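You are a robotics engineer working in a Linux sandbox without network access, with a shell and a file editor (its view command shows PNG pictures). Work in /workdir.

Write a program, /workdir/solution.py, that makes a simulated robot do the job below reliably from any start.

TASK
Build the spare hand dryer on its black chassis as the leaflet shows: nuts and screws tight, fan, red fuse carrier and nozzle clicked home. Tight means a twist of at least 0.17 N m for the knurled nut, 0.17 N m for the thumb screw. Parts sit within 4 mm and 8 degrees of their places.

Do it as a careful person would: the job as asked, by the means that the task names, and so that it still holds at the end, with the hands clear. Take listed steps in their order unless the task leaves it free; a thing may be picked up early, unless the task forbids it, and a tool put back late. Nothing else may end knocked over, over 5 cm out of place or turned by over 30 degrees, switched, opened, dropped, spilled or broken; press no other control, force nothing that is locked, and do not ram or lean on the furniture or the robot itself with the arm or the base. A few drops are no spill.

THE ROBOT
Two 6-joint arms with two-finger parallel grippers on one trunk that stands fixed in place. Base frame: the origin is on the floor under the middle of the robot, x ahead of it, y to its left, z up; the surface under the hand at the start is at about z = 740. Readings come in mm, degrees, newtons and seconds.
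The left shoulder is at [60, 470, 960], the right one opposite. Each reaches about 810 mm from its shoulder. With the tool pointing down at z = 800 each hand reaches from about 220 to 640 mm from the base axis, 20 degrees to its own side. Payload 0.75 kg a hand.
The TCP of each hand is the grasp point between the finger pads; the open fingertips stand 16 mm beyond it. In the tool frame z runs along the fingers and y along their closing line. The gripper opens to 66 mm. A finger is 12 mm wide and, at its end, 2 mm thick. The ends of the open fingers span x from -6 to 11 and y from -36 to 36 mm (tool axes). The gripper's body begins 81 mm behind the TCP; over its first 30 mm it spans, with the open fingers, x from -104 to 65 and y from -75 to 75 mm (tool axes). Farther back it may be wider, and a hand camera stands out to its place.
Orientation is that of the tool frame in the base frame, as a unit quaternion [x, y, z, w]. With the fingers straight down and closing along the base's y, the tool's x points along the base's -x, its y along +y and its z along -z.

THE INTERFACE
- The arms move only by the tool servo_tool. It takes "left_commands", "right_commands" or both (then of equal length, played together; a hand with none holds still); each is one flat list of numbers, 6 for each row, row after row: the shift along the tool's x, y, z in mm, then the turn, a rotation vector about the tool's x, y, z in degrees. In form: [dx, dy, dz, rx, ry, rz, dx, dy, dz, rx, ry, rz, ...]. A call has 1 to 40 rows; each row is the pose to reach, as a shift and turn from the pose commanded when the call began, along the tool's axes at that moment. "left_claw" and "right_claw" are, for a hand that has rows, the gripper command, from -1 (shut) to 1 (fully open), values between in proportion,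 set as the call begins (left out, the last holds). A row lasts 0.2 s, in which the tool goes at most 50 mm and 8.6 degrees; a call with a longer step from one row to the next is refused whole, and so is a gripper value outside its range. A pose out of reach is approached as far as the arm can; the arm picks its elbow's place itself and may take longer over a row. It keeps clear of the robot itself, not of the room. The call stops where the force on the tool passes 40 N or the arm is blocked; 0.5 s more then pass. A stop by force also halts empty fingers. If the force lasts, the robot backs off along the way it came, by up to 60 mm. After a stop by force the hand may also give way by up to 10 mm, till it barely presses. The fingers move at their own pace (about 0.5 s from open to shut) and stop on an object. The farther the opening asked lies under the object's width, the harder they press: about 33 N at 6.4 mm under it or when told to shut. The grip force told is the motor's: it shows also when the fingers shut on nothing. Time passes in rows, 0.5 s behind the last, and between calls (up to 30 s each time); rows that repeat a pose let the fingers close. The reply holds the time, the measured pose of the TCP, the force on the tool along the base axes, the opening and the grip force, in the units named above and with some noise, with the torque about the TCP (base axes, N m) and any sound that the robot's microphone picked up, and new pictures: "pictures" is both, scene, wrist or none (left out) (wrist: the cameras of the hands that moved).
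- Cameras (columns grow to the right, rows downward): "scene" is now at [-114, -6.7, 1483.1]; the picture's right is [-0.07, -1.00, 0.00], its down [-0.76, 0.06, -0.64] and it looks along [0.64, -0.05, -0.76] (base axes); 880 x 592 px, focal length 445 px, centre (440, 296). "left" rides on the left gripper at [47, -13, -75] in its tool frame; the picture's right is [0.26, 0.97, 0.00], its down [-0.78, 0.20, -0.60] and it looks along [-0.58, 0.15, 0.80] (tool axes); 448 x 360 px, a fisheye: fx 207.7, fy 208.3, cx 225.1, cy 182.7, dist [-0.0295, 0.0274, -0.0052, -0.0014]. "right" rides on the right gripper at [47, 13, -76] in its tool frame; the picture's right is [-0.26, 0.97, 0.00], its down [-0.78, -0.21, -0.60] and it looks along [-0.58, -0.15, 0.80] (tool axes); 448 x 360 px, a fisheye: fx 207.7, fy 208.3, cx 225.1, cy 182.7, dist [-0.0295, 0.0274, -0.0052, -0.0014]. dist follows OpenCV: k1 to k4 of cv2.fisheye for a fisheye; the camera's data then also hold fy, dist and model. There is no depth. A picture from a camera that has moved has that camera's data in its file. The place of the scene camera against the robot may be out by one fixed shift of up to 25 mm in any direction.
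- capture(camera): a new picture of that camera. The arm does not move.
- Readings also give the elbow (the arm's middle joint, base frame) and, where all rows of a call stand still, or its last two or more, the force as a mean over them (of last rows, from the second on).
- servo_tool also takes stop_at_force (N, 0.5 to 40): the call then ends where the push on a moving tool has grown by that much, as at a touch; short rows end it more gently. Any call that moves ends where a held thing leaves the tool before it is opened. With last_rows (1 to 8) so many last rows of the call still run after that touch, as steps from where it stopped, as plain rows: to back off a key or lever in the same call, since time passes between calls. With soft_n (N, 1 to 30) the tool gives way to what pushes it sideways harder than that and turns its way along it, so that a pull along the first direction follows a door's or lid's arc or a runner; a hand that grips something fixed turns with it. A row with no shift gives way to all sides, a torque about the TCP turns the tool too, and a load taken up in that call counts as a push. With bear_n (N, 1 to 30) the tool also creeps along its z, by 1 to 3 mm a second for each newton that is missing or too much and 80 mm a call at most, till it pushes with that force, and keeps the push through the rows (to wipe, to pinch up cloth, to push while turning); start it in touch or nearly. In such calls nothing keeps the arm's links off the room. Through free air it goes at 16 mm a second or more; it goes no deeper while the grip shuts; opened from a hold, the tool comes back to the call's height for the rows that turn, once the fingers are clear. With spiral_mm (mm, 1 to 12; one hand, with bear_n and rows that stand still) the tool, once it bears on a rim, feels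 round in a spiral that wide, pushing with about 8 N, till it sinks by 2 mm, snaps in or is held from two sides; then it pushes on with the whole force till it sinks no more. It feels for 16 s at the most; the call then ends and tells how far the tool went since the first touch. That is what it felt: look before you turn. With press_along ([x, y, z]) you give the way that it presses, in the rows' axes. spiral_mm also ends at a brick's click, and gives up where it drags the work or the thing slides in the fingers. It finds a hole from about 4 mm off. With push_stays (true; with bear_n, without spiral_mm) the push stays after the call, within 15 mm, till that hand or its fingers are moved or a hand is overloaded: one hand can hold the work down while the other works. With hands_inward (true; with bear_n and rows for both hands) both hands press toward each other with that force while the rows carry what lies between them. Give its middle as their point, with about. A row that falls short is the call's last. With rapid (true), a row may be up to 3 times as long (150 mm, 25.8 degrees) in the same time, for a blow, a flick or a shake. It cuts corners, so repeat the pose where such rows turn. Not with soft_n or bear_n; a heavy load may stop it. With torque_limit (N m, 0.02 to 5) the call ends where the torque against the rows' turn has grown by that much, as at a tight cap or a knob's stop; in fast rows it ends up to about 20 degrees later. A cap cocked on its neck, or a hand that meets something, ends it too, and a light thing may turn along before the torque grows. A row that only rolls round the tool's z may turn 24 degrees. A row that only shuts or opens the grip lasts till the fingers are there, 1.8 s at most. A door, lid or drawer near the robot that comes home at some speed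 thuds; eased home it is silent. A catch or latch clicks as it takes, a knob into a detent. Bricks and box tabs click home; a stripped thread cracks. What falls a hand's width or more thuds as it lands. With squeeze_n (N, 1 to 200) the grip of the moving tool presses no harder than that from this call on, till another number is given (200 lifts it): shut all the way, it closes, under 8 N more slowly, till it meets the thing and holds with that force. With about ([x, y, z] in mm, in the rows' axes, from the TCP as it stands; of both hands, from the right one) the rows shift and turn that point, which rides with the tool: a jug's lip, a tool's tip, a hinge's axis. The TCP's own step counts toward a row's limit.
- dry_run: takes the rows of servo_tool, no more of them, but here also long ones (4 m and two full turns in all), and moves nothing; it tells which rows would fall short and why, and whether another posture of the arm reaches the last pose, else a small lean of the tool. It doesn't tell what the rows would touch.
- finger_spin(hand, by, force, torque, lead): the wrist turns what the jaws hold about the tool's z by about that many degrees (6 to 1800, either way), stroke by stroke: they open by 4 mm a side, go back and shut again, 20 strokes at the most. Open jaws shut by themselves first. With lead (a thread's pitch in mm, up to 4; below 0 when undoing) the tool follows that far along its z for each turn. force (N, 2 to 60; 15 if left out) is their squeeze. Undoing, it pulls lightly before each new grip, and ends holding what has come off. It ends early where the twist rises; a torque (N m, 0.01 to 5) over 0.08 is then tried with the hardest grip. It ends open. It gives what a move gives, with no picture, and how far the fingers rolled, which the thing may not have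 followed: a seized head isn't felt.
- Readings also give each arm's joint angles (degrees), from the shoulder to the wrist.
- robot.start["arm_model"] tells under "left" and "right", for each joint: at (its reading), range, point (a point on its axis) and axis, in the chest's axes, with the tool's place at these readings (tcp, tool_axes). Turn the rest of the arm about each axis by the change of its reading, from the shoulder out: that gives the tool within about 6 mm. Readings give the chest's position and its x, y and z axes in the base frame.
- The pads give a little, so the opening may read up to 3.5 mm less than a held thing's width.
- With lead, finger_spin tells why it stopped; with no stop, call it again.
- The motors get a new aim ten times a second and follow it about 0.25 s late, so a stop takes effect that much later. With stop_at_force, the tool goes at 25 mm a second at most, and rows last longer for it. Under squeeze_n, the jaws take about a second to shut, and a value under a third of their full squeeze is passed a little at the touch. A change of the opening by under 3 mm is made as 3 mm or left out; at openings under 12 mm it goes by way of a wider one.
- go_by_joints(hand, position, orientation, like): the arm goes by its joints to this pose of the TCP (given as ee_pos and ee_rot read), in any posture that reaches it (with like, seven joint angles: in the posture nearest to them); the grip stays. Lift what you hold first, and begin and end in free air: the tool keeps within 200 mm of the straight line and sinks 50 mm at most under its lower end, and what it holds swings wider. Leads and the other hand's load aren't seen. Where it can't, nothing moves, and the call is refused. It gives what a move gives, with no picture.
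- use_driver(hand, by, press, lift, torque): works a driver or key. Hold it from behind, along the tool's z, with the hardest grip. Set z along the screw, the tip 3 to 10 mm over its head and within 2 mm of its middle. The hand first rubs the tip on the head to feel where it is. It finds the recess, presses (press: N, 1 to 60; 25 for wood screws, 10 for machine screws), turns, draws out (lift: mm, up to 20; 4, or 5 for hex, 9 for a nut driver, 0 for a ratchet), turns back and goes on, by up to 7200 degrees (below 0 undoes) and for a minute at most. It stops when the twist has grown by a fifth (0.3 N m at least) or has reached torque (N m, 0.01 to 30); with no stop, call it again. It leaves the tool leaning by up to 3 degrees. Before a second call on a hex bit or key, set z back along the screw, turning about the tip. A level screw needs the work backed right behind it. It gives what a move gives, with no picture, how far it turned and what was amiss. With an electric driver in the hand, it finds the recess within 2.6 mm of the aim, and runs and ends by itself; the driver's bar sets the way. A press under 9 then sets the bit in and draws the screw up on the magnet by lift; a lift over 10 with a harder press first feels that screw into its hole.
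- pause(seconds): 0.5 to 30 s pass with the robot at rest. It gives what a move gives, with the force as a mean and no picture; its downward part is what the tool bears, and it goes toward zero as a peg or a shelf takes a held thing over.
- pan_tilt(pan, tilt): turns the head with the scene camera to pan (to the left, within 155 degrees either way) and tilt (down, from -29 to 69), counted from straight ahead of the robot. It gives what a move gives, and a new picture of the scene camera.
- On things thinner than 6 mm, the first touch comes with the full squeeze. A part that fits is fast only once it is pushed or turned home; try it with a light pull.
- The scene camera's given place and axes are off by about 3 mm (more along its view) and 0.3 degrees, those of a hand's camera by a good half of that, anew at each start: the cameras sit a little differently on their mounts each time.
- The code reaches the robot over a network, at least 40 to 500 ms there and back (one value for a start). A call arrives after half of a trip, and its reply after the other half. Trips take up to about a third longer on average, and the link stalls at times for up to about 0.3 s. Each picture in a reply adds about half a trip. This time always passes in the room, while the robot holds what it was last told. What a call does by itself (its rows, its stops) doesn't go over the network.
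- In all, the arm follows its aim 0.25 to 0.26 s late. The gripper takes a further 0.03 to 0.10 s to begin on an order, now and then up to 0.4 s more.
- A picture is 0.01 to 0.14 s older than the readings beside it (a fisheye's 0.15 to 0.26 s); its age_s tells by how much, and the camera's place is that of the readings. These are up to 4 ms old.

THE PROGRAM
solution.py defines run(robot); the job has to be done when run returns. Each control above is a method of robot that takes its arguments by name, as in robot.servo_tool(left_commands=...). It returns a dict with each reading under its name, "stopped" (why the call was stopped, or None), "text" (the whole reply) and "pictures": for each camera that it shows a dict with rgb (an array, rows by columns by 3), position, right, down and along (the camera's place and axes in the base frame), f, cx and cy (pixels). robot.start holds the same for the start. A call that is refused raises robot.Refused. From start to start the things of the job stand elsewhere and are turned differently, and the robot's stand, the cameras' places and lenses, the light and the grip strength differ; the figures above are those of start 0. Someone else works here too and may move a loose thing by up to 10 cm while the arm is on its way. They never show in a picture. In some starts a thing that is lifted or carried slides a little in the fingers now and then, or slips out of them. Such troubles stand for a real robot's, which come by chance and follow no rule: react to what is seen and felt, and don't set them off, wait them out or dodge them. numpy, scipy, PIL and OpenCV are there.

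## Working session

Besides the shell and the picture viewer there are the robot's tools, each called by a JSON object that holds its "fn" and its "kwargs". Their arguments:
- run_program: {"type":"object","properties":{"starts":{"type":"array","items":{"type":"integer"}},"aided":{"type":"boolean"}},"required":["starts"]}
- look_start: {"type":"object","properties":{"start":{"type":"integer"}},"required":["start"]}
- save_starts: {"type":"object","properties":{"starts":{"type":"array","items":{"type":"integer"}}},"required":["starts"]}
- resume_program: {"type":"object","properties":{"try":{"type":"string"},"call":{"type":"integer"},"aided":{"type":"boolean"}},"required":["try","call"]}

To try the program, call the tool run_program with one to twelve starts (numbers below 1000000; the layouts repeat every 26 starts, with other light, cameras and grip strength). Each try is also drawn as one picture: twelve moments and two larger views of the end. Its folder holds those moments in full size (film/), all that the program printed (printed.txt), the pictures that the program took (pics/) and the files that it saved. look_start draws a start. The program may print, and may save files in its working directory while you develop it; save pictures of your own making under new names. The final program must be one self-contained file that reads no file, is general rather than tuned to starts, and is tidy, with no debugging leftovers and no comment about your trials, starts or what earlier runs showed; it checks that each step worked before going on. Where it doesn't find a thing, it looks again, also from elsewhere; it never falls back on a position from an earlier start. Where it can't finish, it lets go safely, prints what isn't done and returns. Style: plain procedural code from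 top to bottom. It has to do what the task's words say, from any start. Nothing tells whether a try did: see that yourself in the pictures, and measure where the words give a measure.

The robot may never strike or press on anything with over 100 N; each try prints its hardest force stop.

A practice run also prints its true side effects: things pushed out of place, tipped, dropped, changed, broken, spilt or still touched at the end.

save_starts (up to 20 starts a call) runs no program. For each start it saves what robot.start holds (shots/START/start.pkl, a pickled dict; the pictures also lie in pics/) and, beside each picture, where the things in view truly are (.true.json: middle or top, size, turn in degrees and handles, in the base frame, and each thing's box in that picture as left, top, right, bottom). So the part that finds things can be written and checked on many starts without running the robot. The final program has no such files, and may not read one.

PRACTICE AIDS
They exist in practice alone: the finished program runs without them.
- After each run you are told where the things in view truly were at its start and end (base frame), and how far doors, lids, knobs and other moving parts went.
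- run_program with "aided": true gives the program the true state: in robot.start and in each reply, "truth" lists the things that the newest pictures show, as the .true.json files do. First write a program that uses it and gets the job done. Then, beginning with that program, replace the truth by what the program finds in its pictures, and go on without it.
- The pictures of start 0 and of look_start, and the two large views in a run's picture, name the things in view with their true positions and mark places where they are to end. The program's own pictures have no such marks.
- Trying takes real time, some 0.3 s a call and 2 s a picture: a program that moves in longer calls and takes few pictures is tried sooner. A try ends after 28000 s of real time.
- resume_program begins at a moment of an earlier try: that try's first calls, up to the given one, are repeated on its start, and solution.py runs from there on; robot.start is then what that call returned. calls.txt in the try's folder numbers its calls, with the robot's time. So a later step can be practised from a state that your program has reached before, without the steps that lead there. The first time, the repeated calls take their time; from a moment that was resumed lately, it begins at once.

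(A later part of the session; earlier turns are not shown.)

```bash
cd /workdir; cat src/10_geometry.py src/20_shapes.py src/30_models.py
```

```text
"""Builds the spare hand dryer on its chassis.

All places are in the world frame: the middle of the chassis on top of the grey board, x away
from the robot, y to its left, z up. Lengths are in mm, angles in degrees, poses 4 x 4 matrices.
"""
import cv2
import numpy as np
from scipy.spatial import ConvexHull
from scipy.spatial.transform import Rotation

EYE = np.eye(4)
inv = np.linalg.inv
norm = np.linalg.norm


# ---------------------------------------------------------------- geometry

def turn(axis, degrees):
    """Rotation about 'x', 'y' or 'z'; an array of angles gives an array of poses."""
    i, j = {'x': (1, 2), 'y': (2, 0), 'z': (0, 1)}[axis]
    pose = np.zeros(np.shape(degrees) + (4, 4)) + EYE
    pose[..., i, i] = pose[..., j, j] = np.cos(np.radians(degrees))
    pose[..., j, i] = np.sin(np.radians(degrees))
    pose[..., i, j] = -pose[..., j, i]
    return pose


def shift(x=0.0, y=0.0, z=0.0):
    offset = np.stack(np.broadcast_arrays(x, y, z), -1)
    pose = np.zeros(offset.shape[:-1] + (4, 4)) + EYE
    pose[..., :3, 3] = offset
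    return pose


def twist(vector):
    """The pose made of a shift and a rotation vector."""
    pose = shift(*vector[:3])
    pose[:3, :3] = Rotation.from_rotvec(vector[3:], degrees=True).as_matrix()
    return pose


def untwist(pose):
    spin = Rotation.from_matrix(pose[..., :3, :3]).as_rotvec(degrees=True)
    return np.concatenate([pose[..., :3, 3], spin], -1)


def nudge(pose, vector):
    """The pose shifted along, and turned on its spot about, the world's axes."""
    return shift(*pose[:3, 3]) @ twist(vector) @ shift(*-pose[:3, 3]) @ pose


def gap(pose, goal):
    """The nudge that takes a pose to the goal."""
    return np.r_[goal[:3, 3] - pose[:3, 3], untwist(goal @ inv(pose))[3:]]


def apply(pose, points):
    return np.asarray(points) @ np.swapaxes(pose[..., :3, :3], -1, -2) + pose[..., None, :3, 3]


def products(*factors):
    """Every product of one pose from each factor."""
    poses = EYE[None]
    for factor in factors:
        poses = (poses[:, None] @ np.reshape(factor, (-1, 4, 4))).reshape(-1, 4, 4)
    return poses


def grid(*ranges):
    return np.stack(np.meshgrid(*ranges, indexing='ij'), -1).reshape(-1, len(ranges))


def unit(vectors):
    return vectors / (norm(vectors, axis=-1, keepdims=True) + 1e-9)


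def angle_between(a, b):
    return np.degrees(np.arccos(np.clip((unit(np.asarray(a, float)) * unit(np.asarray(b, float))).sum(-1), -1, 1)))


# ---------------------------------------------------------------- shapes: sets of coloured convex solids

def cylinder(diameter, z0, z1, x=0.0, y=0.0):
    angles = np.radians(np.arange(0, 360, 15))
    ring = np.c_[np.cos(angles), np.sin(angles)] * diameter * 0.5025 + (x, y)
    return np.array([(*corner, z) for z in (z0, z1) for corner in ring])


def block(length, width, z0, z1, x=0.0, y=0.0, rounding=0.0):
    outline = []
    for quarter, (sx, sy) in enumerate([(1, 1), (-1, 1), (-1, -1), (1, -1)]):
        for angle in np.radians(90 * quarter + np.linspace(0, 90, 5 if rounding else 1)):
            outline.append((x + sx * (length / 2 - rounding) + rounding * np.cos(angle),
                            y + sy * (width / 2 - rounding) + rounding * np.sin(angle)))
    return np.array([(*corner, z) for z in (z0, z1) for corner in outline])


def solid(corners, colour, spacing=3.0):
    """A convex solid, with points along its edges and points over its skin."""
    hull = ConvexHull(corners)
    normals = hull.equations[:, :3]
    creases = {}
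    for face, (triangle, neighbours) in enumerate(zip(hull.simplices, hull.neighbors)):
        for k, other in enumerate(neighbours):
            if normals[face] @ normals[other] < 0.9999:
                creases[tuple(sorted(np.delete(triangle, k)))] = normals[face], normals[other]
    edges = []
    for (a, b), (face1, face2) in sorted(creases.items()):
        line = corners[b] - corners[a]
        count = int(norm(line) / spacing + 0.77) or 1
        for part in (np.arange(count) + 0.5) / count:
            edges.append([corners[a] + part * line, line / count, face1, face2])
    triangles = corners[hull.simplices]
    areas = norm(np.cross(triangles[:, 1] - triangles[:, 0], triangles[:, 2] - triangles[:, 0]), axis=1) / 2
    count = int(areas.sum() / (1.5 * spacing) ** 2) + 12
    faces = np.searchsorted(np.cumsum(areas), (np.arange(count) + 0.5) / count * areas.sum())
    weights = np.random.default_rng(0).dirichlet(np.ones(3), count)
    return dict(corners=corners, planes=np.unique(hull.equations.round(5), axis=0), flat=False,
                edges=np.array(edges), dark=np.full(len(edges), colour == 'black'),
                skin=np.stack([(triangles[faces] * weights[..., None]).sum(1), normals[faces]], 1),
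                area=np.full(count, areas.sum() / count), colour=np.full(count, colour, object))


def mark(corners, colour, facing=(0, 0, 1), spacing=3.0):
    """A hole, pocket or print on a face: the side of a thin solid that looks along facing."""
    piece = solid(corners, colour, spacing)
    rim = (piece['edges'][:, 2:] @ facing).max(1) > 0.8
    top = piece['skin'][:, 1] @ facing > 0.8
    edges = piece['edges'][rim]
    swap = edges[:, 3] @ facing > 0.8
    edges[swap] = edges[swap][:, [0, 1, 3, 2]]
    return dict(piece, flat=True, edges=edges, dark=piece['dark'][rim], skin=piece['skin'][top],
                area=piece['area'][top], colour=piece['colour'][top])


def end_marks(diameter, height, colour):
    return [mark(cylinder(diameter, height - 0.1, height), colour), mark(cylinder(diameter, 0, 0.1), colour, (0, 0, -1))]


def side_marks(length, thickness, z0, z1, colour, x=0.0):
    return [mark(block(length, 0.1, z0, z1, x, side * (thickness / 2 - 0.05)), colour, (0, side, 0)) for side in (1, -1)]


def depth_in(planes, points):
    """How deep the points lie in a convex solid; negative outside."""
    return -(points @ planes[:, :3].T + planes[:, 3]).max(-1)


def shape(*pieces):
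    """Joins solids and marks, leaving out what one of them buries of another."""
    joined = {key: [] for key in ('edges', 'dark', 'printed', 'skin', 'area', 'colour')}
    for piece in pieces:
        edges, skin = np.ones(len(piece['edges']), bool), np.ones(len(piece['skin']), bool)
        for other in pieces:
            if other is not piece and not (piece['flat'] and not other['flat']):
                edges &= depth_in(other['planes'], piece['edges'][:, 0]) < 0.2
                skin &= depth_in(other['planes'], piece['skin'][:, 0] + 0.02 * piece['skin'][:, 1]) < -0.1 * other['flat']
        joined['printed'].append(np.full(edges.sum(), piece['flat']))
        for key in ('edges', 'dark'):
            joined[key].append(piece[key][edges])
        for key in ('skin', 'area', 'colour'):
            joined[key].append(piece[key][skin])
    bodies = [piece for piece in pieces if not piece['flat']]
    return dict({key: np.concatenate(value) for key, value in joined.items()},
                hulls=[body['planes'] for body in bodies], solids=[body['corners'] for body in bodies],
                corners=np.vstack([body['corners'] for body in bodies]))


def surface_points(corners, spacing):
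    piece = solid(corners, 'any', spacing)
    sharp = (piece['edges'][:, 2] * piece['edges'][:, 3]).sum(1) < 0.85
    return np.vstack([corners, piece['edges'][sharp, 0], piece['skin'][:, 0]])


def hidden(points, eye, hulls):
    """Which points lie behind one of the convex solids, seen from the eye."""
    rays = points - eye
    end = 1 - 0.4 / norm(rays, axis=1)
    behind = np.zeros(len(points), bool)
    for planes in hulls:
        slope = rays @ planes[:, :3].T + 1e-9
        cut = (-planes[:, 3] - 0.2 - planes[:, :3] @ eye) / slope
        behind |= np.where(slope < 0, cut, 0).max(1) < np.minimum(np.where(slope > 0, cut, 1).min(1), end)
    return behind


# ---------------------------------------------------------------- what the things look like

TONE = np.array([[1 / 3, 1 / 3, 1 / 3], [0.7, -0.7, 0], [0.35, 0.35, -0.7]], np.float32).T
COLOUR_WEIGHT = 0.15
# For each colour: its worth, and the middle and the reach of its lightness, hue and saturation.
ANY = 1e3
COLOURS = {
    'black': (1.0, (-1.8, 0, 0), (1.25, ANY, 0.4)), 'dark': (1.0, (-1.8, 0, 0), (1.3, ANY, 0.4)),
    'brass': (1.0, (0, 72, 0.95), (ANY, 12, 0.6)), 'orange': (1.0, (0, 52, 1.05), (ANY, 14, 0.7)),
    'red': (1.0, (0, 30, 1.1), (ANY, 12, 0.87)), 'tan': (1.0, (-0.3, 67, 0.35), (0.9, 18, 0.18)),
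    'purple': (1.0, (0, -52, 0.5), (ANY, 28, 0.36)), 'blue': (1.0, (0, -120, 0.6), (ANY, 24, 0.43)),
    'green': (1.0, (0, 158, 0.8), (ANY, 30, 0.65)), 'wood': (1.0, (-0.3, 60, 0.6), (0.9, 14, 0.33)),
    'label': (3.0, (0, 75, 0.9), (ANY, 14, 0.55)), 'contact': (3.0, (0, 68, 0.7), (ANY, 20, 0.55)),
    'silver': (2.0, (0, 0, 0), (ANY, ANY, 0.22)), 'grille': (0.5, (-1.2, 0, 0.15), (0.65, ANY, 0.25)),
    'pleats': (0.5, (-0.3, 0, 0), (0.6, ANY, 0.2)), 'white': (0.1, (0.4, 0, 0), (0.28, ANY, 0.2))}

DECK = 15.3
STUDS = [(46.0, 58.0), (46.0, -58.0)]
POSTS = [(86.0, 69.0), (-86.0, -69.0)]
CHASSIS = shape(
    solid(block(200.3, 170.4, 1.1, DECK, rounding=10), 'black', 5),
    *[solid(cylinder(4.6, DECK, 43, *stud), 'steel', 4) for stud in STUDS],
    *[solid(cylinder(12, DECK, 92, *post), 'steel', 4) for post in POSTS],
    mark(block(23.7, 73.7, DECK - 0.1, DECK, -32.2, 0), 'black'),
    mark(block(17.7, 63.7, DECK - 0.1, DECK, -76.2, 0), 'black'),
    mark(block(61.7, 19.7, DECK - 0.1, DECK, -28.2, -66), 'black'),
    mark(block(17.7, 31.7, DECK - 0.1, DECK, -68.2, 60), 'black'),
    mark(cylinder(27.7, DECK - 0.1, DECK, -14.2, 62), 'black'))
BOARD = shape(solid(block(340, 780, -9, 0, -35, 0, rounding=12), 'board', 10))
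BACKDROP = shape(solid(block(150, 440, -9, 340, 275, 10), 'paper', 100), solid(block(200, 600, -9, 100, 250, -480), 'cloth', 100))
HOLDER = shape(solid(block(30, 90, 0, 14, rounding=4), 'wood'))

# Each part stands upright in its own frame, with the origin under its middle.
MOUNT = shape(solid(cylinder(19.6, 0, 12), 'black', 2), *end_marks(6.9, 12, 'black'))
MOTOR = shape(
    solid(block(139.5, 29.5, 0, 3.2, rounding=8), 'steel'),
    solid(np.vstack([cylinder(43.8, 3.2, 32.3), cylinder(40.8, 33, 33.8)[24:]]), 'steel'),
    solid(cylinder(11.5, 33.7, 35.1), 'brass', 2),
    solid(cylinder(4.7, 35.1, 49.4), 'steel', 2),
    solid(cylinder(44.2, 12, 27)[[4, 5, 6, 7, 8, 28, 29, 30, 31, 32]], 'label'),
    *[mark(cylinder(6.7, 3.1, 3.2, x), 'hole', spacing=2) for x in (58, -58)])
NUT = shape(solid(cylinder(22.5, 0, 14), 'brass', 2), *end_marks(5.8, 14, 'black'))
FAN = shape(
    solid(cylinder(55.8, 0, 18.6), 'orange'),
    mark(cylinder(42.6, 18.5, 18.6), 'orange'),
    mark(cylinder(13.7, 15.6, 15.7), 'orange'),
    mark(cylinder(4.6, 15.6, 15.7), 'hole'))
FILTER = shape(solid(block(57.3, 15.7, 0, 55.8), 'blue'), *side_marks(49.2, 15.7, 10.8, 52, 'pleats'))
HEATER = shape(solid(block(69.4, 19.7, 0, 55.7), 'tan'), *side_marks(56.1, 19.7, 15.2, 50.4, 'grille'))
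FUSE = shape(solid(block(27.7, 13.4, 0, 27.8), 'red', 2),
             *side_marks(6, 13.4, 1.9, 8.8, 'contact', 8), *side_marks(6, 13.4, 1.9, 8.8, 'contact', -8))
CAPACITOR = shape(solid(cylinder(23.6, 0, 50.5), 'purple'), mark(cylinder(19.6, 50.4, 51.6), 'silver'))
SENSOR = shape(solid(block(59.7, 13.9, 0, 12.4), 'white'), solid(block(55.5, 2.7, 12.4, 54.8), 'green'),
               solid(block(23.9, 8.9, 36, 49.2), 'dark'))
COVER = shape(
    solid(block(208, 177.8, 0, 88.6, rounding=12), 'white', 6),
    solid(cylinder(44.8, 91.6, 107, -36), 'white'),
    mark(cylinder(37.3, 106.9, 107, -36), 'black'),
    mark(block(11.3, 28.8, 91.5, 91.6, -80.3, rounding=2), 'black'),
    *[mark(cylinder(7.4, 91.5, 91.6, *post), 'black', spacing=2) for post in POSTS])
SCREW = shape(solid(cylinder(24, 10.8, 22.2), 'dark', 2), solid(cylinder(5, 0, 10.8), 'steel', 2))
NOZZLE = shape(solid(cylinder(53.3, 0, 26), 'chrome'),
               *[mark(block(2 * np.sqrt(23.2 ** 2 - y ** 2), 3.7, 25.9, 26, 0, y), 'black') for y in np.arange(-3.5, 4) * 5.9])

# The gripper in its tool frame; a finger's y counts outward from its inner face.
FINGER_TIP = np.array([(x, y, 15.0) for x in (-1.0, 8.9) for y in (-0.1, 1.0)]
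                      + [(x, y, -15.0) for x in (-14.6, 13.8) for y in (4.3, 17.8)])
FINGER_BLADE = np.array([(x, y, z) for xs, ys, z in [((-14.6, 13.8), (4.3, 17.8), -15.0), ((-28, 20), (8, 28), -50)]
                         for x in xs for y in ys])
FINGER_ROOT = np.array([(x, y, z) for y in (7.0, 30.0) for x, z in
                        [(18, -38), (26, -42), (29, -50), (27, -58), (20, -66), (20, -85), (-28, -85), (-28, -50)]])
HAND_BODY = [block(68, 158, -109, -77, -5), block(43, 74, -104, -58, 47), block(83, 58, -139, -88, -67),
             cylinder(84, -235, -105)]


def fingers(opening, pieces=(FINGER_TIP, FINGER_BLADE, FINGER_ROOT)):
    return [(piece + (0, opening / 2, 0)) * (1, side, 1) for side in (1, -1) for piece in pieces]


FINGER_POINTS = np.vstack([surface_points(FINGER_TIP, 5), surface_points(FINGER_BLADE, 8),
                           surface_points(FINGER_ROOT, 14)])
BODY_POINTS = np.vstack([surface_points(corners, 18) for corners in HAND_BODY])


def hand_points(opening):
    return np.vstack(fingers(opening, [FINGER_POINTS]) + [BODY_POINTS])
```

```bash
cd /workdir; cat src/40_vision.py src/50_arms.py
```

```text
# ---------------------------------------------------------------- fitting shapes to pictures

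def project(view, points):
    local = (points - view['pose'][:3, 3]) @ view['pose'][:3, :3]
    if view['lens'] is None:
        scale = 1 / np.maximum(local[..., 2], 1)
    else:
        side = np.hypot(local[..., 0], local[..., 1]) + 1e-9
        angle = np.minimum(np.arctan2(side, local[..., 2]), 1.6)
        scale = angle * np.polyval(view['lens'], angle * angle) / side
    return local[..., :2] * scale[..., None] * view['focal'] + view['centre']


def project_with_slopes(view, points):
    """The pixels of points, and how far they move for a mm along x, y and z."""
    pixels = project(view, points + np.r_[np.zeros((1, 3)), 0.1 * np.eye(3)][:, None])
    return pixels[0], np.moveaxis(pixels[1:] - pixels[0], 0, -1) * 10


def sample(image, pixels):
    """The image's values at an array of pixels; zero outside of it."""
    pixels = np.asarray(pixels, np.float32)
    if pixels.size == 0:
        return np.zeros(pixels.shape[:-1] + image.shape[2:], np.float32)
    values = cv2.remap(image, pixels.reshape(len(pixels), -1, 2), None, cv2.INTER_LINEAR)
    return values.reshape(pixels.shape[:-1] + image.shape[2:])


def camera_pose(picture):
    pose = shift(*picture['position'])
    pose[:3, :3] = Rotation.from_matrix(np.c_[picture['right'], picture['down'], picture['along']]).as_matrix()
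    return pose


def make_view(picture, pose):
    """A picture with its camera's pose, its clear part and the directions of its edges."""
    rgb = np.asarray(picture['rgb'], np.float32)
    fisheye = picture.get('model') == 'fisheye'
    view = dict(rgb=rgb, pose=pose, lens=np.r_[picture['dist'][::-1], 1] if fisheye else None,
                focal=np.array([picture['f'], picture.get('fy', picture['f'])]),
                centre=np.array([picture['cx'], picture['cy']]) - 0.5,
                clear=np.zeros(rgb.shape[:2], np.float32), tone=rgb @ TONE, white=np.full(3, 150.0), hues={},
                blockers=[])
    view['clear'][3:-3, 3:-3] = 1
    if fisheye:
        rows, columns = np.indices(rgb.shape[:2])
        view['clear'] *= np.hypot(columns - view['centre'][0], rows - view['centre'][1]) < 1.04 * picture['f']
    smooth = cv2.GaussianBlur(view['tone'], (0, 0), 0.9)
    dx, dy = cv2.Sobel(smooth, -1, 1, 0) / 8, cv2.Sobel(smooth, -1, 0, 1) / 8
    tensor = np.dstack([(dx * dx - dy * dy).sum(2), (2 * dx * dy).sum(2), (dx * dx + dy * dy).sum(2)])
    tensor = cv2.GaussianBlur(tensor, (0, 0), 0.8)
    view['grain'] = tensor[..., :2] / (tensor[..., 2] + (1.5 + 0.02 * smooth[..., 0]) ** 2)[..., None]
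    return view


def blank_out(view, form, pose, margin=3):
    """Takes the pixels that a shape covers out of the view's clear part."""
    for corners in form['solids']:
        lines = corners[:, None, None] + (corners - corners[:, None])[:, ::len(corners) // 12 + 1, None] * [[0], [0.2], [0.5]]
        outline = cv2.convexHull(np.clip(project(view, apply(pose, lines.reshape(-1, 3))), -999, 1999).round().astype(np.int32))
        cv2.fillConvexPoly(view['clear'], outline, 0)
        cv2.polylines(view['clear'], [outline], True, 0, 2 * margin)


def placed_hulls(form, pose):
    return [planes @ inv(pose) for planes in form['hulls']]


def seen_edges(form, pose, view, stride=1):
    """The shape's edge points that the camera can see. For each: its place, pixel, slopes, the
    direction across the edge, its length in pixels and which side must be lighter (0: either)."""
    eye = apply(inv(pose), view['pose'][:3, 3])[0]
    edges, printed, dark = form['edges'][::stride], form['printed'][::stride], form['dark'][::stride]
    facing = (edges[:, 2:] * unit(eye - edges[:, :1])).sum(-1).T
    front1, front2 = facing > 0
    sharp = (edges[:, 2] * edges[:, 3]).sum(1) < 0.85
    chosen = np.nonzero(np.where(printed, facing[0] > 0.25, np.where(sharp, front1 | front2, front1 != front2)))[0]
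    if len(form['hulls']) > 1:
        chosen = chosen[~hidden(edges[chosen, 0], eye, form['hulls'])]
    chosen = chosen[~hidden(apply(pose, edges[chosen, 0]), view['pose'][:3, 3], view['blockers'])]
    points, along, face1, face2 = np.moveaxis(edges[chosen] @ pose[:3, :3].T, 1, 0)
    points = points + pose[:3, 3]
    pixels, slopes = project_with_slopes(view, points)
    along = np.einsum('nij,nj->ni', slopes, along)
    across = unit(along[:, ::-1] * (1, -1))
    lighter = np.where((front1 & front2)[chosen, None], (face1 - face2) * np.sign(face1 - face2)[:, 2:], face1 + face2)
    lighter = np.where(printed[chosen, None], face2, lighter)
    sign = np.sign(np.einsum('ni,nij,nj->n', across, slopes, lighter)) * dark[chosen]
    return points, pixels, slopes, across, norm(along, axis=1) * stride, sign


def edge_offsets(view, pixels, across, sign, radius):
    """How far across from each pixel the picture has an edge, and how sure that is."""
    steps = np.arange(-radius - 1, radius + 1.1, 0.5)
    line = pixels[:, None] + across[:, None] * steps[:, None]
    along = across[:, None, ::-1] * (1, -1)
    profile = sum(sample(view['tone'], line + along * side) for side in (-1.3, 0, 1.3)) / 3
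    change = profile[:, 2:] - profile[:, :-2]
    strength = norm(change, axis=2) * (change[..., 0] * sign[:, None] >= 0)
    before, here, after = strength[:, :-2], strength[:, 1:-1], strength[:, 2:]
    contrast = here / (profile[:, 2:-2, 0] + 30) * ((here >= before) & (here > after))
    best = np.arange(len(pixels)), (np.minimum(contrast, 0.16) * np.exp(-(steps[2:-2] / radius) ** 2)).argmax(1)
    bend = np.minimum(before[best] - 2 * here[best] + after[best], -1e-6)
    offsets = steps[2:-2][best[1]] + np.clip(0.25 * (before[best] - after[best]) / bend, -0.3, 0.3)
    found = pixels + across * offsets[:, None]
    aligned = (sample(view['grain'], found) * doubled(across)).sum(1)
    return offsets, np.clip(contrast[best] / 0.03 - 0.6, 0, 1) * np.clip(aligned * 4, 0, 1)


def doubled(directions):
    return np.c_[directions[:, 0] ** 2 - directions[:, 1] ** 2, 2 * directions[:, 0] * directions[:, 1]]


def fit(form, pose, views, spread, radii=(5, 4, 3, 2, 2), expected=None):
    """Moves a shape's edges onto those of the pictures, as far as the spread (the standard
    deviations or the covariance of a nudge) around the expected pose allows. Returns the pose,
    the information that the pictures gave, and the matched and the visible edge length in pixels."""
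    expected = pose if expected is None else expected
    prior = inv(np.diag(np.square(spread)) if np.ndim(spread) == 1 else spread)
    for radius in radii:
        rows = []
        for view in views:
            points, pixels, slopes, across, length, sign = seen_edges(form, pose, view)
            offsets, sure = edge_offsets(view, pixels, across, sign, radius)
            pull = np.einsum('ni,nij->nj', across, slopes)
            spin = np.radians(np.cross(points - pose[:3, 3], pull))
            rows.append(np.c_[pull, spin, offsets, sure, length * (sample(view['clear'], pixels) > 0.99)])
        rows = np.vstack(rows)
        jacobian, (offsets, sure, length) = rows[:, :6], rows[:, 6:].T
        step = np.zeros(6)
        for scale in np.maximum(np.array([1, 0.5, 0.25, 0.2]) * radius, 0.5):
            weight = sure * np.minimum(length, 6) / 3 / (1 + ((offsets - jacobian @ step) / scale) ** 2) ** 2
            weight /= 1 + weight.sum() / (60 * len(views))
            information = jacobian.T @ (jacobian * weight[:, None])
            step = np.linalg.solve(information + prior, jacobian.T @ (weight * offsets) + prior @ gap(pose, expected))
        pose = nudge(pose, step)
    matched = (length * sure * np.exp(-((offsets - jacobian @ step) / 1.1) ** 2)).sum()
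    return pose, information, matched, length.sum()


def balance(view, blockers):
    """Takes the colour of the lit grey board as the view's white."""
    points = grid(np.arange(-200, 131, 10), np.arange(-385, 386, 10), [0])
    pixels = project(view, points[~hidden(points, view['pose'][:3, 3], blockers)])
    colours = sample(view['rgb'], pixels[sample(view['clear'], pixels) > 0.99])
    if len(colours) > 20:
        level = np.percentile(colours.sum(1), [45, 85])
        view['white'] = np.median(colours[(colours.sum(1) >= level[0]) & (colours.sum(1) <= level[1])], 0)
    view['hues'] = {}


def colour_features(view):
    """Per pixel: lightness against the board, hue and saturation."""
    red, green, blue = np.moveaxis(cv2.GaussianBlur(view['rgb'], (0, 0), 0.7) / view['white'].astype(np.float32), 2, 0)
    light = (red + green + blue) / 3 + 0.05
    redness, yellowness = (red - green) / light, ((red + green) / 2 - blue) / light
    hue = (np.degrees(np.arctan2(yellowness, redness)) + 160) % 360 - 160
    return np.dstack([np.log(light), hue, np.hypot(redness, yellowness)])


def likeness(view, colour):
    """Per pixel: how much it speaks for (above zero) or against a colour, or for a busy pattern.
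    Glare speaks against none."""
    if colour not in view['hues']:
        if 'features' not in view['hues']:
            view['hues']['features'] = colour_features(view)
        if colour == 'busy':
            likely = 2 * norm(view['grain'], axis=2) - 1
        else:
            worth, middle, reach = COLOURS[colour]
            distance = np.square(np.square((view['hues']['features'] - np.float32(middle)) / np.float32(reach)))
            likely = worth * (2 / (1 + distance @ np.ones(3, np.float32)) - 1)
            if colour != 'white':
                likely = np.maximum(likely, worth * np.clip(view['hues']['features'][..., 0] * 8 - 1.8, -1, 0))
        view['hues'][colour] = (likely * view['clear']).astype(np.float32)
    return view['hues'][colour]


def colour_scores(form, pose, view, shifts, stride=1):
    """How well the colours of a shape's skin agree with the view, for each shift of the shape."""
    eye = apply(inv(pose), view['pose'][:3, 3])[0]
    skin = form['skin'][::stride]
    rays = eye - skin[:, 0]
    area = form['area'][::stride] * stride * (rays * skin[:, 1]).sum(1) / norm(rays, axis=1) ** 3 * view['focal'][0] ** 2
    chosen = np.nonzero(area > 0)[0]
    if len(form['hulls']) > 1:
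        chosen = chosen[~hidden(skin[chosen, 0], eye, form['hulls'])]
    chosen = chosen[~hidden(apply(pose, skin[chosen, 0]), view['pose'][:3, 3], view['blockers'])]
    pixels, slopes = project_with_slopes(view, apply(pose, skin[chosen, 0]))
    pixels = pixels[:, None] + shifts @ np.swapaxes(slopes, 1, 2)
    colours, area = form['colour'][::stride][chosen], area[chosen]
    scores = np.zeros(len(shifts))
    for colour in set(colours) & set(COLOURS):
        scores += area[colours == colour] @ sample(likeness(view, colour), pixels[colours == colour])
    return scores


def suits(form, pose, views, shifts=np.zeros((1, 3))):
    """How well a shape's edges and colours suit the views, for each shift, and how many pixels of edge show."""
    scores, shown = np.zeros(len(shifts)), 0.0
    edge_stride, skin_stride = len(form['edges']) // 500 * 2 + 1, len(form['skin']) // 250 + 1
    for view in views:
        _, pixels, slopes, across, length, _ = seen_edges(form, pose, view, edge_stride)
        shown += length @ sample(view['clear'], pixels)
        pixels = pixels[:, None] + shifts @ np.swapaxes(slopes, 1, 2)
        aligned = np.einsum('nkc,nc->nk', sample(view['grain'], pixels), doubled(across))
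        scores += length @ ((aligned - 0.3) * sample(view['clear'], pixels))
        scores += COLOUR_WEIGHT * colour_scores(form, pose, view, shifts, skin_stride if len(shifts) > 1 else 1)
    return scores, shown


def slide(form, poses, views, reach, step):
    """Slides each pose over the table by up to reach to where it best suits the views.
    Returns the poses so found, the best first."""
    shifts = grid(*[np.arange(-reach, reach + 0.01, step)] * 2, [0])
    scores = np.array([suits(form, pose, views, shifts)[0] for pose in poses])
    return [shift(*shifts[scores[k].argmax()]) @ poses[k] for k in np.argsort(-scores.max(1))]

# ---------------------------------------------------------------- the arms

# Joints here: waist, shoulder and elbow (both positive downward), forearm roll, wrist bend, tool roll.
UPPER_ARM, FOREARM, HAND_LENGTH = 305.9, 300.0, 199.7
JOINT_ZERO = np.array([0, 78.77, 11.22, 0, 0, 0])
JOINT_LOW = np.array([-120, -150, 22, -160, 14, -170])
JOINT_HIGH = np.array([120, -11, 160, 160, 120, 170])
# About how far a joint rests beyond its command, and how far either way of that its friction can hold it.
SAG = np.array([0, 1.0, 0.8, 0, 0, 0])
PLAY = np.array([0.3, 0.82, 0.2, 0.1, 0.1, 0.2])
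WIDEST = 66.0
PAD = np.array([4.0, 0.0, 12.0])

STATE = dict(robot=None, reading=None, origin=EYE, scene=None, clicked=False)
ARMS = {}
PARTS = []


class Trouble(Exception):
    """A step did not go as it should."""


def call(control, **arguments):
    try:
        reply = getattr(STATE['robot'], control)(**arguments)
    except STATE['robot'].Refused as refusal:
        raise Trouble('the robot refused: %s' % refusal)
    if 'left_ee_pos' in reply:
        STATE['reading'] = reply
    if any(sound in str(reply.get('heard')) for sound in ('snap', 'click')):
        STATE['clicked'] = True
    return reply


def reading(arm, name):
    return np.array(STATE['reading'][arm['name'] + '_' + name], float)


def forward(arm, q):
    """The tool's pose in the base frame as the robot itself reckons it."""
    q0, q1, q2, q3, q4, q5 = np.moveaxis(q, -1, 0)
    return (shift(*arm['shoulder']) @ turn('z', q0) @ turn('y', q1) @ shift(UPPER_ARM) @ turn('y', q2) @ shift(FOREARM)
            @ turn('x', q3) @ turn('y', q4) @ turn('x', q5) @ shift(HAND_LENGTH) @ turn('y', 90))


def shoulder_and_elbow(out, up):
    bend = np.arccos(np.clip((out ** 2 + up ** 2 - UPPER_ARM ** 2 - FOREARM ** 2) / (2 * UPPER_ARM * FOREARM), -1, 1))
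    rise = np.arctan2(up, out) + np.arctan2(FOREARM * np.sin(bend), UPPER_ARM + FOREARM * np.cos(bend))
    return np.degrees(-rise), np.degrees(bend)


def backward(arm, poses):
    x, y, z = np.moveaxis(poses[..., :3, 3] - HAND_LENGTH * poses[..., :3, 2] - arm['shoulder'], -1, 0)
    waist = np.degrees(np.arctan2(y, x))
    shoulder, elbow = shoulder_and_elbow(np.hypot(x, y), z)
    wrist = turn('y', -shoulder - elbow) @ turn('z', -waist) @ poses @ turn('y', -90)
    return np.stack([waist, shoulder, elbow, np.degrees(np.arctan2(wrist[..., 1, 0], -wrist[..., 2, 0])),
                     np.degrees(np.arccos(np.clip(wrist[..., 0, 0], -1, 1))),
                     np.degrees(np.arctan2(wrist[..., 0, 1], wrist[..., 0, 2]))], -1)


def jacobian(arm, q):
    """The tool's nudge for a degree of each joint."""
    pose = forward(arm, q)
    return np.array([gap(pose, moved) for moved in forward(arm, q + 0.01 * np.eye(6))]).T * 100


def joints(arm):
    """The measured joints, with the finer reading of the tool's place worked in."""
    q = (reading(arm, 'joint angles')[[0, 1, 3, 4, 5, 6]] - JOINT_ZERO) * arm['signs']
    return q + np.linalg.pinv(jacobian(arm, q)[:3]) @ (reading(arm, 'ee_pos') - forward(arm, q)[:3, 3])


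def footing(arm, tuning):
    return shift(*-STATE['origin'][:3, 3]) @ shift(*arm['shoulder']) @ twist(tuning[6:12]) @ shift(*-arm['shoulder'])


def tool_pose(arm, q=None, tuning=None):
    """Where the tool truly is in the world. The tuning holds the errors of the joints' zeros,
    of the arm's footing and of the camera's mount."""
    tuning = arm['tuning'] if tuning is None else tuning
    return footing(arm, tuning) @ forward(arm, (joints(arm) if q is None else q) + tuning[:6])


def solve(arm, poses):
    return backward(arm, inv(footing(arm, arm['tuning'])) @ poses) - arm['tuning'][:6]


def leeway(q):
    """Degrees to the nearest end of a joint's range; negative out of reach."""
    return np.minimum(q - JOINT_LOW, JOINT_HIGH - q).min(-1)


def make_arm(name, start):
    side = 1 if name == 'left' else -1
    arm = dict(name=name, side=side, signs=np.array([-side, 1, 1, -side, 1, -side]), held=None, sightings=[], exact=False,
               shoulder=np.array(start['chest position']).round() + (60, 470 * side, 0), tuning=np.zeros(18),
               sag=SAG)
    arm['mount'] = inv(forward(arm, joints(arm))) @ camera_pose(start['pictures'][name])
    arm['command'] = joints(arm) - arm['sag']
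    return arm


def send(arm, commands, opening=None, **options):
    """Plays joint commands, one a row, and keeps track of the last command."""
    if opening is not None:
        options[arm['name'] + '_claw'] = float(np.clip(2 * opening / WIDEST - 1, -1, 1))
    for first in range(0, len(commands), 40):
        batch = np.array(commands[first:first + 40])
        rows = untwist(inv(forward(arm, arm['command'])) @ forward(arm, batch))
        reply = call('servo_tool', **{arm['name'] + '_commands': rows.ravel().tolist()}, **options)
        if reply['stopped']:
            arm.update(command=joints(arm) - arm['sag'], exact=False)
            raise Trouble('the %s arm was %s' % (arm['name'], reply['stopped']))
        arm['command'] = batch[-1]
    return reply


def stay(arm, rows=1, opening=None, **options):
    return send(arm, [arm['command']] * rows, opening, **options)


def paced(arm, path, pace):
    """Cuts a joint path into rows of at most pace mm or degrees, with a soft start and end."""
    steps = np.linspace(0, len(path) - 1, 8 * len(path))
    path = np.column_stack([np.interp(steps, np.arange(len(path)), column) for column in np.transpose(path)])
    poses = forward(arm, path)
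    moves = untwist(inv(poses[:-1]) @ poses[1:])
    effort = np.r_[0, np.cumsum(np.maximum(norm(moves[:, :3], axis=1) / pace, norm(moves[:, 3:], axis=1) / min(pace, 7.5)) + 1e-9)]
    count = int(effort[-1] + 3)
    speeds = np.minimum(np.minimum(np.arange(1, count + 1) / 2, np.arange(count, 0, -1) / 3), 1)
    marks = np.cumsum(speeds) / speeds.sum() * effort[-1]
    return np.column_stack([np.interp(marks, effort, column) for column in path.T])


def glide(arm, legs, free=True, wait=0, **options):
    """Takes the joints along paths, each at its pace, after waiting so many rows. Each joint sags and sticks,
    so its command leads it by its play; in free air the sag is learnt anew from where the joint comes to rest."""
    start = joints(arm)
    lead = np.clip(arm['command'] + arm['sag'] - start, -PLAY, PLAY)
    commands, last = [arm['command']] * (1 + wait), start
    for path, pace in legs:
        if len(legs) > 1 and abs(path - last).max() < 0.05:
            continue
        for q in paced(arm, np.vstack([last, path]), pace):
            lead = np.clip(lead + (q - last) * 20, -PLAY, PLAY)
            commands += in_rows(arm, commands[-1], q + lead - arm['sag'])
            last = q
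        commands.append(commands[-1])
    send(arm, commands[1:] or commands, **options)
    if free:
        end = joints(arm)
        driven = (abs(lead) > 0.99 * PLAY) & (abs(end - start) > 0.06)
        trust = np.clip(abs(end - start).max() / 8, 0.5, 1)
        arm['sag'] = arm['sag'] + driven * trust * (end + lead - arm['command'] - arm['sag'])


def in_rows(arm, command, following):
    """A step from one command to the next, in as many rows as it takes."""
    step = untwist(inv(forward(arm, command)) @ forward(arm, following))
    return list(np.linspace(command, following, int(max(norm(step[:3]) / 48, norm(step[3:]) / 8.4)) + 2)[1:])


def straight(arm, goal):
    """The joint path that takes the tool to the goal along a line."""
    start = tool_pose(arm)
    whole = gap(start, goal)
    count = int(norm(whole[:3]) / 8 + norm(whole[3:]) / 4) + 1
    return solve(arm, np.array([nudge(start, whole * (k + 1) / count) for k in range(count)]))


def move(arm, goal, pace=25.0, **options):
    path = straight(arm, goal)
    if leeway(path).min() < -4.5:
        raise Trouble('the arm does not reach')
    glide(arm, [(path, pace)], **options)


def settle(arm, goal, within):
    """Brings the pads to where they are in the goal pose."""
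    for _ in range(4):
        if norm(gap(tool_pose(arm) @ shift(*PAD), goal @ shift(*PAD)) * (1, 1, 0.7, 0.6, 0.6, 0.6)) < within:
            break
        move(arm, goal)
```

```bash
cd /workdir; cat src/55_kinds.py src/60_room.py src/70_looking.py
```

```text
# ---------------------------------------------------------------- the kinds of parts

ROUND, HALVES = turn('z', np.arange(0, 360, 15)), turn('z', [0, 180])
UPRIGHT, FLAT, ON_END, UPSIDE_DOWN = EYE, turn('x', 90), turn('y', 90), turn('x', 180)
ACROSS = {'y': EYE, 'x': turn('z', 90), 'z': turn('x', 90), 'any': ROUND[:12]}


def distinct(poses, alike):
    """The poses without those that look like an earlier one."""
    kept = [poses[0]]
    for pose in poses:
        if abs((np.array(kept)[:, None] @ alike - pose)[..., :3, :3]).max((2, 3)).min() > 0.08:
            kept.append(pose)
    return np.array(kept)


def make_kind(name, form, alike, rests, clue, holds, count=1):
    """alike: the moves that leave the part looking the same. rests: the ways it can lie.
    clue: a colour that gives it away, at what height, and the radius of that patch.
    holds, the best first: where the pads take it, across which of its axes, and its width there."""
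    low, high = form['corners'].min(0), form['corners'].max(0)
    radius = norm(form['corners'] - (low + high) / 2, axis=1).max()
    lies = products(turn('z', np.arange(0, 360, 15 if radius < 60 else 7.5)), rests)
    swaps = products(shift(*(low + high) / 2), turn('y', [0, 90, 180, 270]), HALVES, shift(*-(low + high) / 2))
    swaps = [swap for swap in swaps if norm(apply(swap, form['corners']).min(0) - low) < 4
             and abs(np.array(rests)[:, 2, 2] - swap[2, 2]).min() < 0.1]
    grips, widths, flaws = [], [], []
    for rank, (point, axis, width) in enumerate(holds):
        tools = products(shift(*point), ACROSS[axis], turn('y', np.arange(0, 360, 10)), HALVES, shift(*-PAD))
        hand = apply(tools, hand_points(width + 5))
        clear = np.max([depth_in(hull, hand).max(1) for hull in form['hulls']], 0) < -1.5
        grips += list(tools[clear])
        widths += [width] * clear.sum()
        flaws += [4 * rank] * clear.sum()
    return dict(name=name, form=form, alike=alike, round=len(alike) >= len(ROUND), middle=(low + high) / 2,
                radius=radius, lies=distinct(lies, alike), swaps=distinct(swaps, alike)[1:], clue=clue,
                points=np.vstack([surface_points(corners, 3 + radius / 8) for corners in form['solids']]),
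                grips=np.array(grips), widths=np.array(widths), flaws=np.array(flaws, float), count=count)


def either_way_up(height):
    return products(ROUND, [EYE, shift(z=height) @ UPSIDE_DOWN])


BOX_RESTS = [UPRIGHT, FLAT, ON_END, UPSIDE_DOWN]
KINDS = {kind['name']: kind for kind in [
    make_kind('chassis', CHASSIS, EYE[None], [UPRIGHT], ('black', DECK, 60), []),
    make_kind('cover', COVER, EYE[None], [UPRIGHT], ('white', 92, 60), [((-36, 0, 98.5), 'x', 45)]),
    make_kind('fuse carrier', FUSE, HALVES, BOX_RESTS, ('red', 10, 8),
              [((0, 0, 21), 'y', 14), ((0, 0, 19), 'x', 28), ((0, 0, 14), 'z', 28)]),
    make_kind('capacitor', CAPACITOR, ROUND, [UPRIGHT, ON_END, UPSIDE_DOWN], ('purple', 15, 8),
              [((0, 0, 40), 'y', 24), ((0, 0, 26), 'y', 24)]),
    make_kind('air filter', FILTER, HALVES, BOX_RESTS, ('blue', 30, 12),
              [((0, 0, 42), 'y', 16), ((0, 0, 28), 'x', 58), ((0, 0, 28), 'z', 56)]),
    make_kind('sensor board', SENSOR, HALVES, [UPRIGHT, turn('x', 94)], ('green', 20, 12),
              [((0, 0, 43), 'y', 9), ((0, 0, 22), 'x', 56)]),
    make_kind('fan wheel', FAN, ROUND, [UPRIGHT, ON_END, UPSIDE_DOWN], ('orange', 12, 20), [((0, 0, 6), 'y', 56)]),
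    make_kind('screw holder', HOLDER, HALVES, [UPRIGHT], ('wood', 14, 13), [((0, 0, 7), 'x', 30)]),
    make_kind('heater cassette', HEATER, HALVES, BOX_RESTS, ('tan', 30, 14),
              [((0, 0, 42), 'y', 20), ((0, 0, 28), 'z', 56)]),
    make_kind('motor', MOTOR, EYE[None], [UPRIGHT], ('brass', 33, 4), [((0, 0, 18), 'any', 44)]),
    make_kind('knurled nut', NUT, either_way_up(14), [UPRIGHT, ON_END], ('brass', 8, 9), [((0, 0, 7.5), 'y', 23)], count=2),
    make_kind('nozzle', NOZZLE, HALVES, [UPRIGHT], ('busy', 25, 20), [((0, 0, 13), 'any', 54)]),
    make_kind('thumb screw', SCREW, ROUND, [UPRIGHT, ON_END, UPSIDE_DOWN], ('dark', 13, 9), [((0, 0, 16.5), 'y', 24)], count=2),
    make_kind('motor mount', MOUNT, either_way_up(12), [UPRIGHT, ON_END], ('dark', 5, 8), [((0, 0, 6.5), 'y', 20)], count=2)]}

# ---------------------------------------------------------------- keeping clear of things

MAP_CORNER = np.array([-450, -800])
MAP_SIZE = np.array([850, 1600])
TABLE = -9.0


def named(name):
    return [part for part in PARTS if part['kind']['name'] == name]


def things(skip=None):
    """The shape and the pose of all that stands on the board."""
    return [(part['kind']['form'], part['pose']) for part in PARTS if part is not skip and part['pose'] is not None]


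def blockers(skip=None):
    return [hull for form, pose in things(skip) for hull in placed_hulls(form, pose)]


def relief(margin, skip=None):
    """The height of everything over the table, a mm a cell, widened by a margin."""
    heights = np.full(MAP_SIZE[::-1], TABLE, np.float32)
    bodies = [apply(pose, corners) for form, pose in things(skip) + [(BOARD, EYE), (BACKDROP, EYE)]
              for corners in form['solids']]
    for corners in sorted(bodies, key=lambda corners: corners[:, 2].max()):
        top = float(corners[:, 2].max())
        outline = cv2.convexHull((corners[:, :2] - MAP_CORNER).round().astype(np.int32))
        cv2.fillConvexPoly(heights, outline, top)
        cv2.polylines(heights, [outline], True, top, max(1, int(2 * margin)))
    return heights


def hazards(margin, skip=None):
    """The relief, filled up to the height of the tallest part that lies nobody knows where."""
    lost = [2 * min(part['kind']['radius'], 62) for part in PARTS if part['pose'] is None and part is not skip]
    return np.maximum(relief(margin, skip), np.float32(max(lost, default=TABLE)))


def height_at(heights, points):
    cells = np.clip(points[..., :2] + (0.5 - MAP_CORNER).astype(np.float32), 0, MAP_SIZE - 1).astype(np.int32)
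    return heights[cells[..., 1], cells[..., 0]]


def headroom(heights, poses, points):
    """For each pose, by how much the nearest of the points stays above the relief."""
    rooms = []
    for batch in np.array_split(poses.astype(np.float32), len(poses) // 300 + 1):
        placed = apply(batch, points.astype(np.float32))
        rooms.append((placed[..., 2] - height_at(heights, placed)).min(1, initial=1e3))
    return np.concatenate(rooms)


def load_points(arm):
    """Points over the hand and over what it holds."""
    points = hand_points(reading(arm, 'opening'))
    if arm['held'] is None:
        return points
    return np.vstack([points, apply(arm['hold'], arm['held']['kind']['points'])])


def raised(q, height):
    """The joints with the wrist so much higher, and drawn in if it must be."""
    bends = np.radians([q[1], q[1] + q[2]])
    out, up = np.cos(bends) @ (UPPER_ARM, FOREARM), height - np.sin(bends) @ (UPPER_ARM, FOREARM)
    return np.r_[q[0], shoulder_and_elbow(min(out, np.sqrt(594 ** 2 - up ** 2)), up), q[3:]]


def column(arm, q, heights, points):
    """The joint path straight up from q till the points are clear of the relief."""
    pose = tool_pose(arm, q)
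    rise = max(0, 16 - headroom(heights, pose[None], points)[0])
    path = solve(arm, shift(z=np.linspace(0, rise, int(rise / 8) + 2)) @ pose)
    return np.clip(path, JOINT_LOW - 6, JOINT_HIGH + 4)


def travel(arm, goal, **options):
    """Goes to the goal joints: straight up out of what is near, over the lowest arch that clears
    everything, and straight down."""
    heights, points = hazards(12, arm['held']), load_points(arm)
    up, down = column(arm, joints(arm), heights, points), column(arm, goal, heights, points)[::-1]
    best = None
    for rise, drop in sorted(grid(*[[0, 30, 70, 120, 190, 270]] * 2), key=sum):
        corners = [up[-1], raised(up[-1], rise), raised(down[0], drop), down[0]]
        path = np.vstack([np.linspace(a, b, int(abs(a - b).max() / 1.5) + 2) for a, b in zip(corners, corners[1:])])
        rooms = headroom(heights, tool_pose(arm, path), points)
        room = rooms.min() - np.clip(min(rooms[0], rooms[-1]), 12, 28)
        if best is None or room > best[0] + 1:
            best = room, path
        if room > -3:
            break
    glide(arm, [(up, 15), (best[1], 40 if arm['held'] is None else 30)], **options)
    if abs(down[0] - down[-1]).max() > 0.2:
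        glide(arm, [(down, 12)])


def parking_joints(arm):
    return np.array([8 * arm['side'], -97, 100, 0, 87, 0])


def park(arm):
    """Takes the arm aside. There it is given a known command, if a stop has left that in doubt."""
    if abs(joints(arm) - parking_joints(arm)).max() > 5:
        travel(arm, parking_joints(arm))
    if not arm['exact']:
        pose = forward(arm, parking_joints(arm))
        call('go_by_joints', hand=arm['name'], position=pose[:3, 3].tolist(),
             orientation=Rotation.from_matrix(pose[:3, :3]).as_quat().tolist())
        arm.update(command=parking_joints(arm), sag=SAG, exact=True)


def use(arm):
    """Parks the other arm, to give this one (or the scene camera) the whole table."""
    for other in ARMS.values():
        if other is not arm:
            park(other)

# ---------------------------------------------------------------- taking pictures, and tuning the arms by them

# Standard deviations: of the tuning before any picture, and of what it leaves open in each picture.
TUNING_SPREAD = np.r_[[2.5] * 6, 25, 25, 10, 0.2, 0.2, 0.5, [0.4] * 3, [0.2] * 3]
JITTER = np.array([0.5, 0.5, 0.5, 0.12, 0.12, 0.12])


def hand_camera(arm, q, tuning):
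    return tool_pose(arm, q, tuning) @ arm['mount'] @ twist(tuning[12:])


def camera_slopes(arm, q, tuning):
    """The hand camera's nudge for a unit of each tuning value."""
    pose = hand_camera(arm, q, tuning)
    return np.array([gap(pose, hand_camera(arm, q, tuning + step)) for step in 0.01 * np.eye(18)]).T * 100


def lever(point):
    """Turns a nudge about the point into the same motion about the world's origin."""
    return np.block([[np.eye(3), np.radians(np.cross(np.eye(3), point))], [np.zeros((3, 3)), np.eye(3)]])


def retune(arm):
    """Finds the tuning that best explains where the chassis was seen from."""
    for _ in range(3):
        normal, pull = np.diag(TUNING_SPREAD ** -2.0), -arm['tuning'] / TUNING_SPREAD ** 2
        for q, seen, weight in arm['sightings']:
            slopes, miss = camera_slopes(arm, q, arm['tuning']), gap(hand_camera(arm, q, arm['tuning']), seen)
            normal, pull = normal + slopes.T @ weight @ slopes, pull + slopes.T @ weight @ miss
        arm['tuning'] = arm['tuning'] + np.linalg.solve(normal, pull)
    arm['doubt'] = inv(normal)


def snap(arm):
    """A view from a hand's camera, placed by the arm's joints."""
    picture = stay(arm, 2, pictures='wrist')['pictures'][arm['name']]
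    q = joints(arm)
    view = make_view(picture, hand_camera(arm, q, arm['tuning']))
    view.update(hand=arm['name'], q=q, tool=tool_pose(arm, q))
    if arm['held'] is not None:
        arm['held']['pose'] = view['tool'] @ arm['hold']
    blank_out(view, dict(solids=fingers(reading(arm, 'opening'))), view['tool'])
    balance(view, blockers())
    return view


def spread_seen(arm, view, pose, looseness=2.0):
    """The covariance of the nudge by which a thing at this pose may seem off in a hand's view."""
    slopes, carry = camera_slopes(arm, view['q'], arm['tuning']), lever(view['pose'][:3, 3] - pose[:3, 3])
    return carry @ (slopes @ arm['doubt'] @ slopes.T + np.diag((looseness * JITTER) ** 2)) @ carry.T


def learn_from(arm, view):
    """Mends the arm's tuning by where the view shows the chassis, if it shows enough of it."""
    spread, guess = spread_seen(arm, view, EYE, 1), EYE
    reach = min(3 * np.sqrt(spread.diagonal()[:2].max()), 60)
    if reach > 8:
        turns = products(shift(z=np.array([-15, 0, 15])), turn('z', [-6, -3, 0, 3, 6]))
        guess = slide(CHASSIS, turns, [view], reach, max(2, reach / 15))[0]
    radii = (8, 6, 5, 4, 3, 3, 2, 2) if reach > 8 else (5, 4, 3, 2, 2)
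    seen, information, matched, length = fit(CHASSIS, guess, [view], spread, radii, EYE)
    if matched > max(150, 0.35 * length):
        camera = inv(seen) @ view['pose']
        carry = lever(camera[:3, 3])
        covariance = inv(carry.T @ information @ carry + 1e-6 * np.eye(6)) + np.diag(JITTER ** 2)
        arm['sightings'].append((view['q'], camera, inv(covariance)))
        retune(arm)


def viewpoints(arm, target, distances, lift=12, room=25):
    """Joints from which the camera sees the target, lift degrees above the picture's middle,
    and the directions from the target to the camera."""
    around = np.arange(0, 360, 24)
    eyes = products(shift(*target), turn('z', around), turn('y', [8, 22, 36, 50]), turn('z', around),
                    shift(z=np.array(distances)), turn('x', 180))
    poses = eyes @ inv(arm['mount'] @ turn('x', lift))
    q = solve(arm, poses)
    good = np.nonzero((leeway(q) > 3) & (poses[:, 2, 2] < -0.4))[0]
    good = good[headroom(hazards(room), poses[good], hand_points(WIDEST)[::2]) > room]
    return q[good], eyes[good, :3, 3]


def look(target, distance, others=(), steep=0.6, lift=12, skip=None):
    """A view of the target by the hand that has one most easily, from above and from another
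    side than the other views."""
    best, hulls = None, blockers(skip)
    for arm in ARMS.values():
        q, eyes = viewpoints(arm, target, distance * np.array([1, 1.25, 1.6]), lift, 18)
        costs = (steep * angle_between(eyes - target, (0, 0, 1)) + 60 * norm(eyes - target, axis=1) / distance
                 + 0.06 * abs(q - joints(arm)).sum(1))
        for side in [(0, 0, 3), (9, 9, 3), (-9, -9, 3), (9, -9, 3), (-9, 9, 3)]:
            costs += 20 * hidden(eyes, target + side, hulls)
        for view in others:
            costs += 1.5 * np.maximum(45 - angle_between(eyes - target, view['pose'][:3, 3] - target), 0)
        if len(q) and (best is None or costs.min() < best[0]):
            best = costs.min(), arm, q[costs.argmin()]
    if best is None:
        raise Trouble('no hand can see the place')
    _, arm, q = best
    use(arm)
    travel(arm, q)
    return snap(arm)


def find_mount(arm):
    """Mends the camera's place on the hand by the look of the open fingertips."""
    picture = stay(arm, pictures='wrist')['pictures'][arm['name']]
    view, opening = make_view(picture, arm['mount']), reading(arm, 'opening')
    view['clear'][:] = 0
    for tip in project(view, np.array([(5, opening / 2, 12), (5, -opening / 2, 12)])):
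        cv2.circle(view['clear'], tuple(tip.astype(int)), 42, 1, -1)
    form = shape(*[solid(corners, 'black', 2) for corners in fingers(opening, [FINGER_TIP])])
    guess = slide(form, [EYE], [view], 6, 1)[0]
    pose, _, matched, length = fit(form, guess, [view], [2, 2, 2, 0.05, 0.05, 0.05], (5, 4, 3, 2, 2, 2), EYE)
    if matched > 0.5 * length:
        arm['mount'] = inv(pose) @ arm['mount']
    return matched > 0.5 * length


def calibrate(arm):
    """Looks at the chassis from postures as unlike as can be, till the arm's errors are known."""
    use(arm)
    retune(arm)
    for _ in range(4):
        if find_mount(arm):
            break
        travel(arm, joints(arm) + (-6 * arm['side'], 0, 0, 0, 0, 25))
    options, eyes = viewpoints(arm, (-10, 0, DECK), [250, 310], lift=28, room=20)
    if len(options) < 12:
        raise Trouble('the chassis is out of the %s hand\'s sight' % arm['name'])
    novelty = 100 - angle_between(eyes, (0, 0, 1)) - 0.2 * abs(options[:, 3:] - joints(arm)[3:]).sum(1)
    for count in range(12):
        q = options[novelty.argmax()]
        distance = norm((options - q) * (2, 1.5, 1, 0.7, 1, 0.35), axis=1)
        novelty = np.minimum(novelty, distance) if count else distance
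        travel(arm, q)
        learn_from(arm, snap(arm))
        if len(arm['sightings']) >= 7:
            return
    raise Trouble('the %s hand\'s camera does not make out the chassis' % arm['name'])


def scene_view():
    use(None)
    picture = call('capture', camera='scene')['pictures']['scene']
    view = make_view(picture, inv(STATE['origin']) @ camera_pose(picture))
    balance(view, blockers())
    return view


def find_chassis():
    """Sets the world's origin where the scene camera sees the chassis."""
    for pan, tilt in [(-4, 48), (12, 52), (-20, 44)]:
        call('pan_tilt', pan=pan, tilt=tilt)
        view = scene_view()
        view['white'] = np.percentile(view['rgb'], 90, axis=(0, 1))
        guesses = [shift(x, y) for x, y in grid([-120, 0, 120], [-240, -120, 0, 120, 240])]
        for guess in slide(CHASSIS, guesses, [view], 60, 4)[:3]:
            pose, _, matched, length = fit(CHASSIS, guess, [view], [20, 20, 5, 0.3, 0.3, 1])
            if matched > 0.4 * length:
                STATE['origin'] = STATE['origin'] @ shift(*pose[:3, 3])
                return
    raise Trouble('the chassis is not to be seen')


def wake(robot):
    STATE.update(robot=robot, reading=robot.start, origin=shift(520, 0, 749))
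    PARTS[:] = [dict(kind=kind, pose=None, home=False, flaws=kind['flaws'].copy())
                for kind in KINDS.values() for _ in range(kind['count'])]
    named('chassis')[0].update(pose=EYE, home=True)
    for name in ('left', 'right'):
        ARMS[name] = make_arm(name, robot.start)
    for arm in ARMS.values():
        glide(arm, [(parking_joints(arm)[None], 40)])
```

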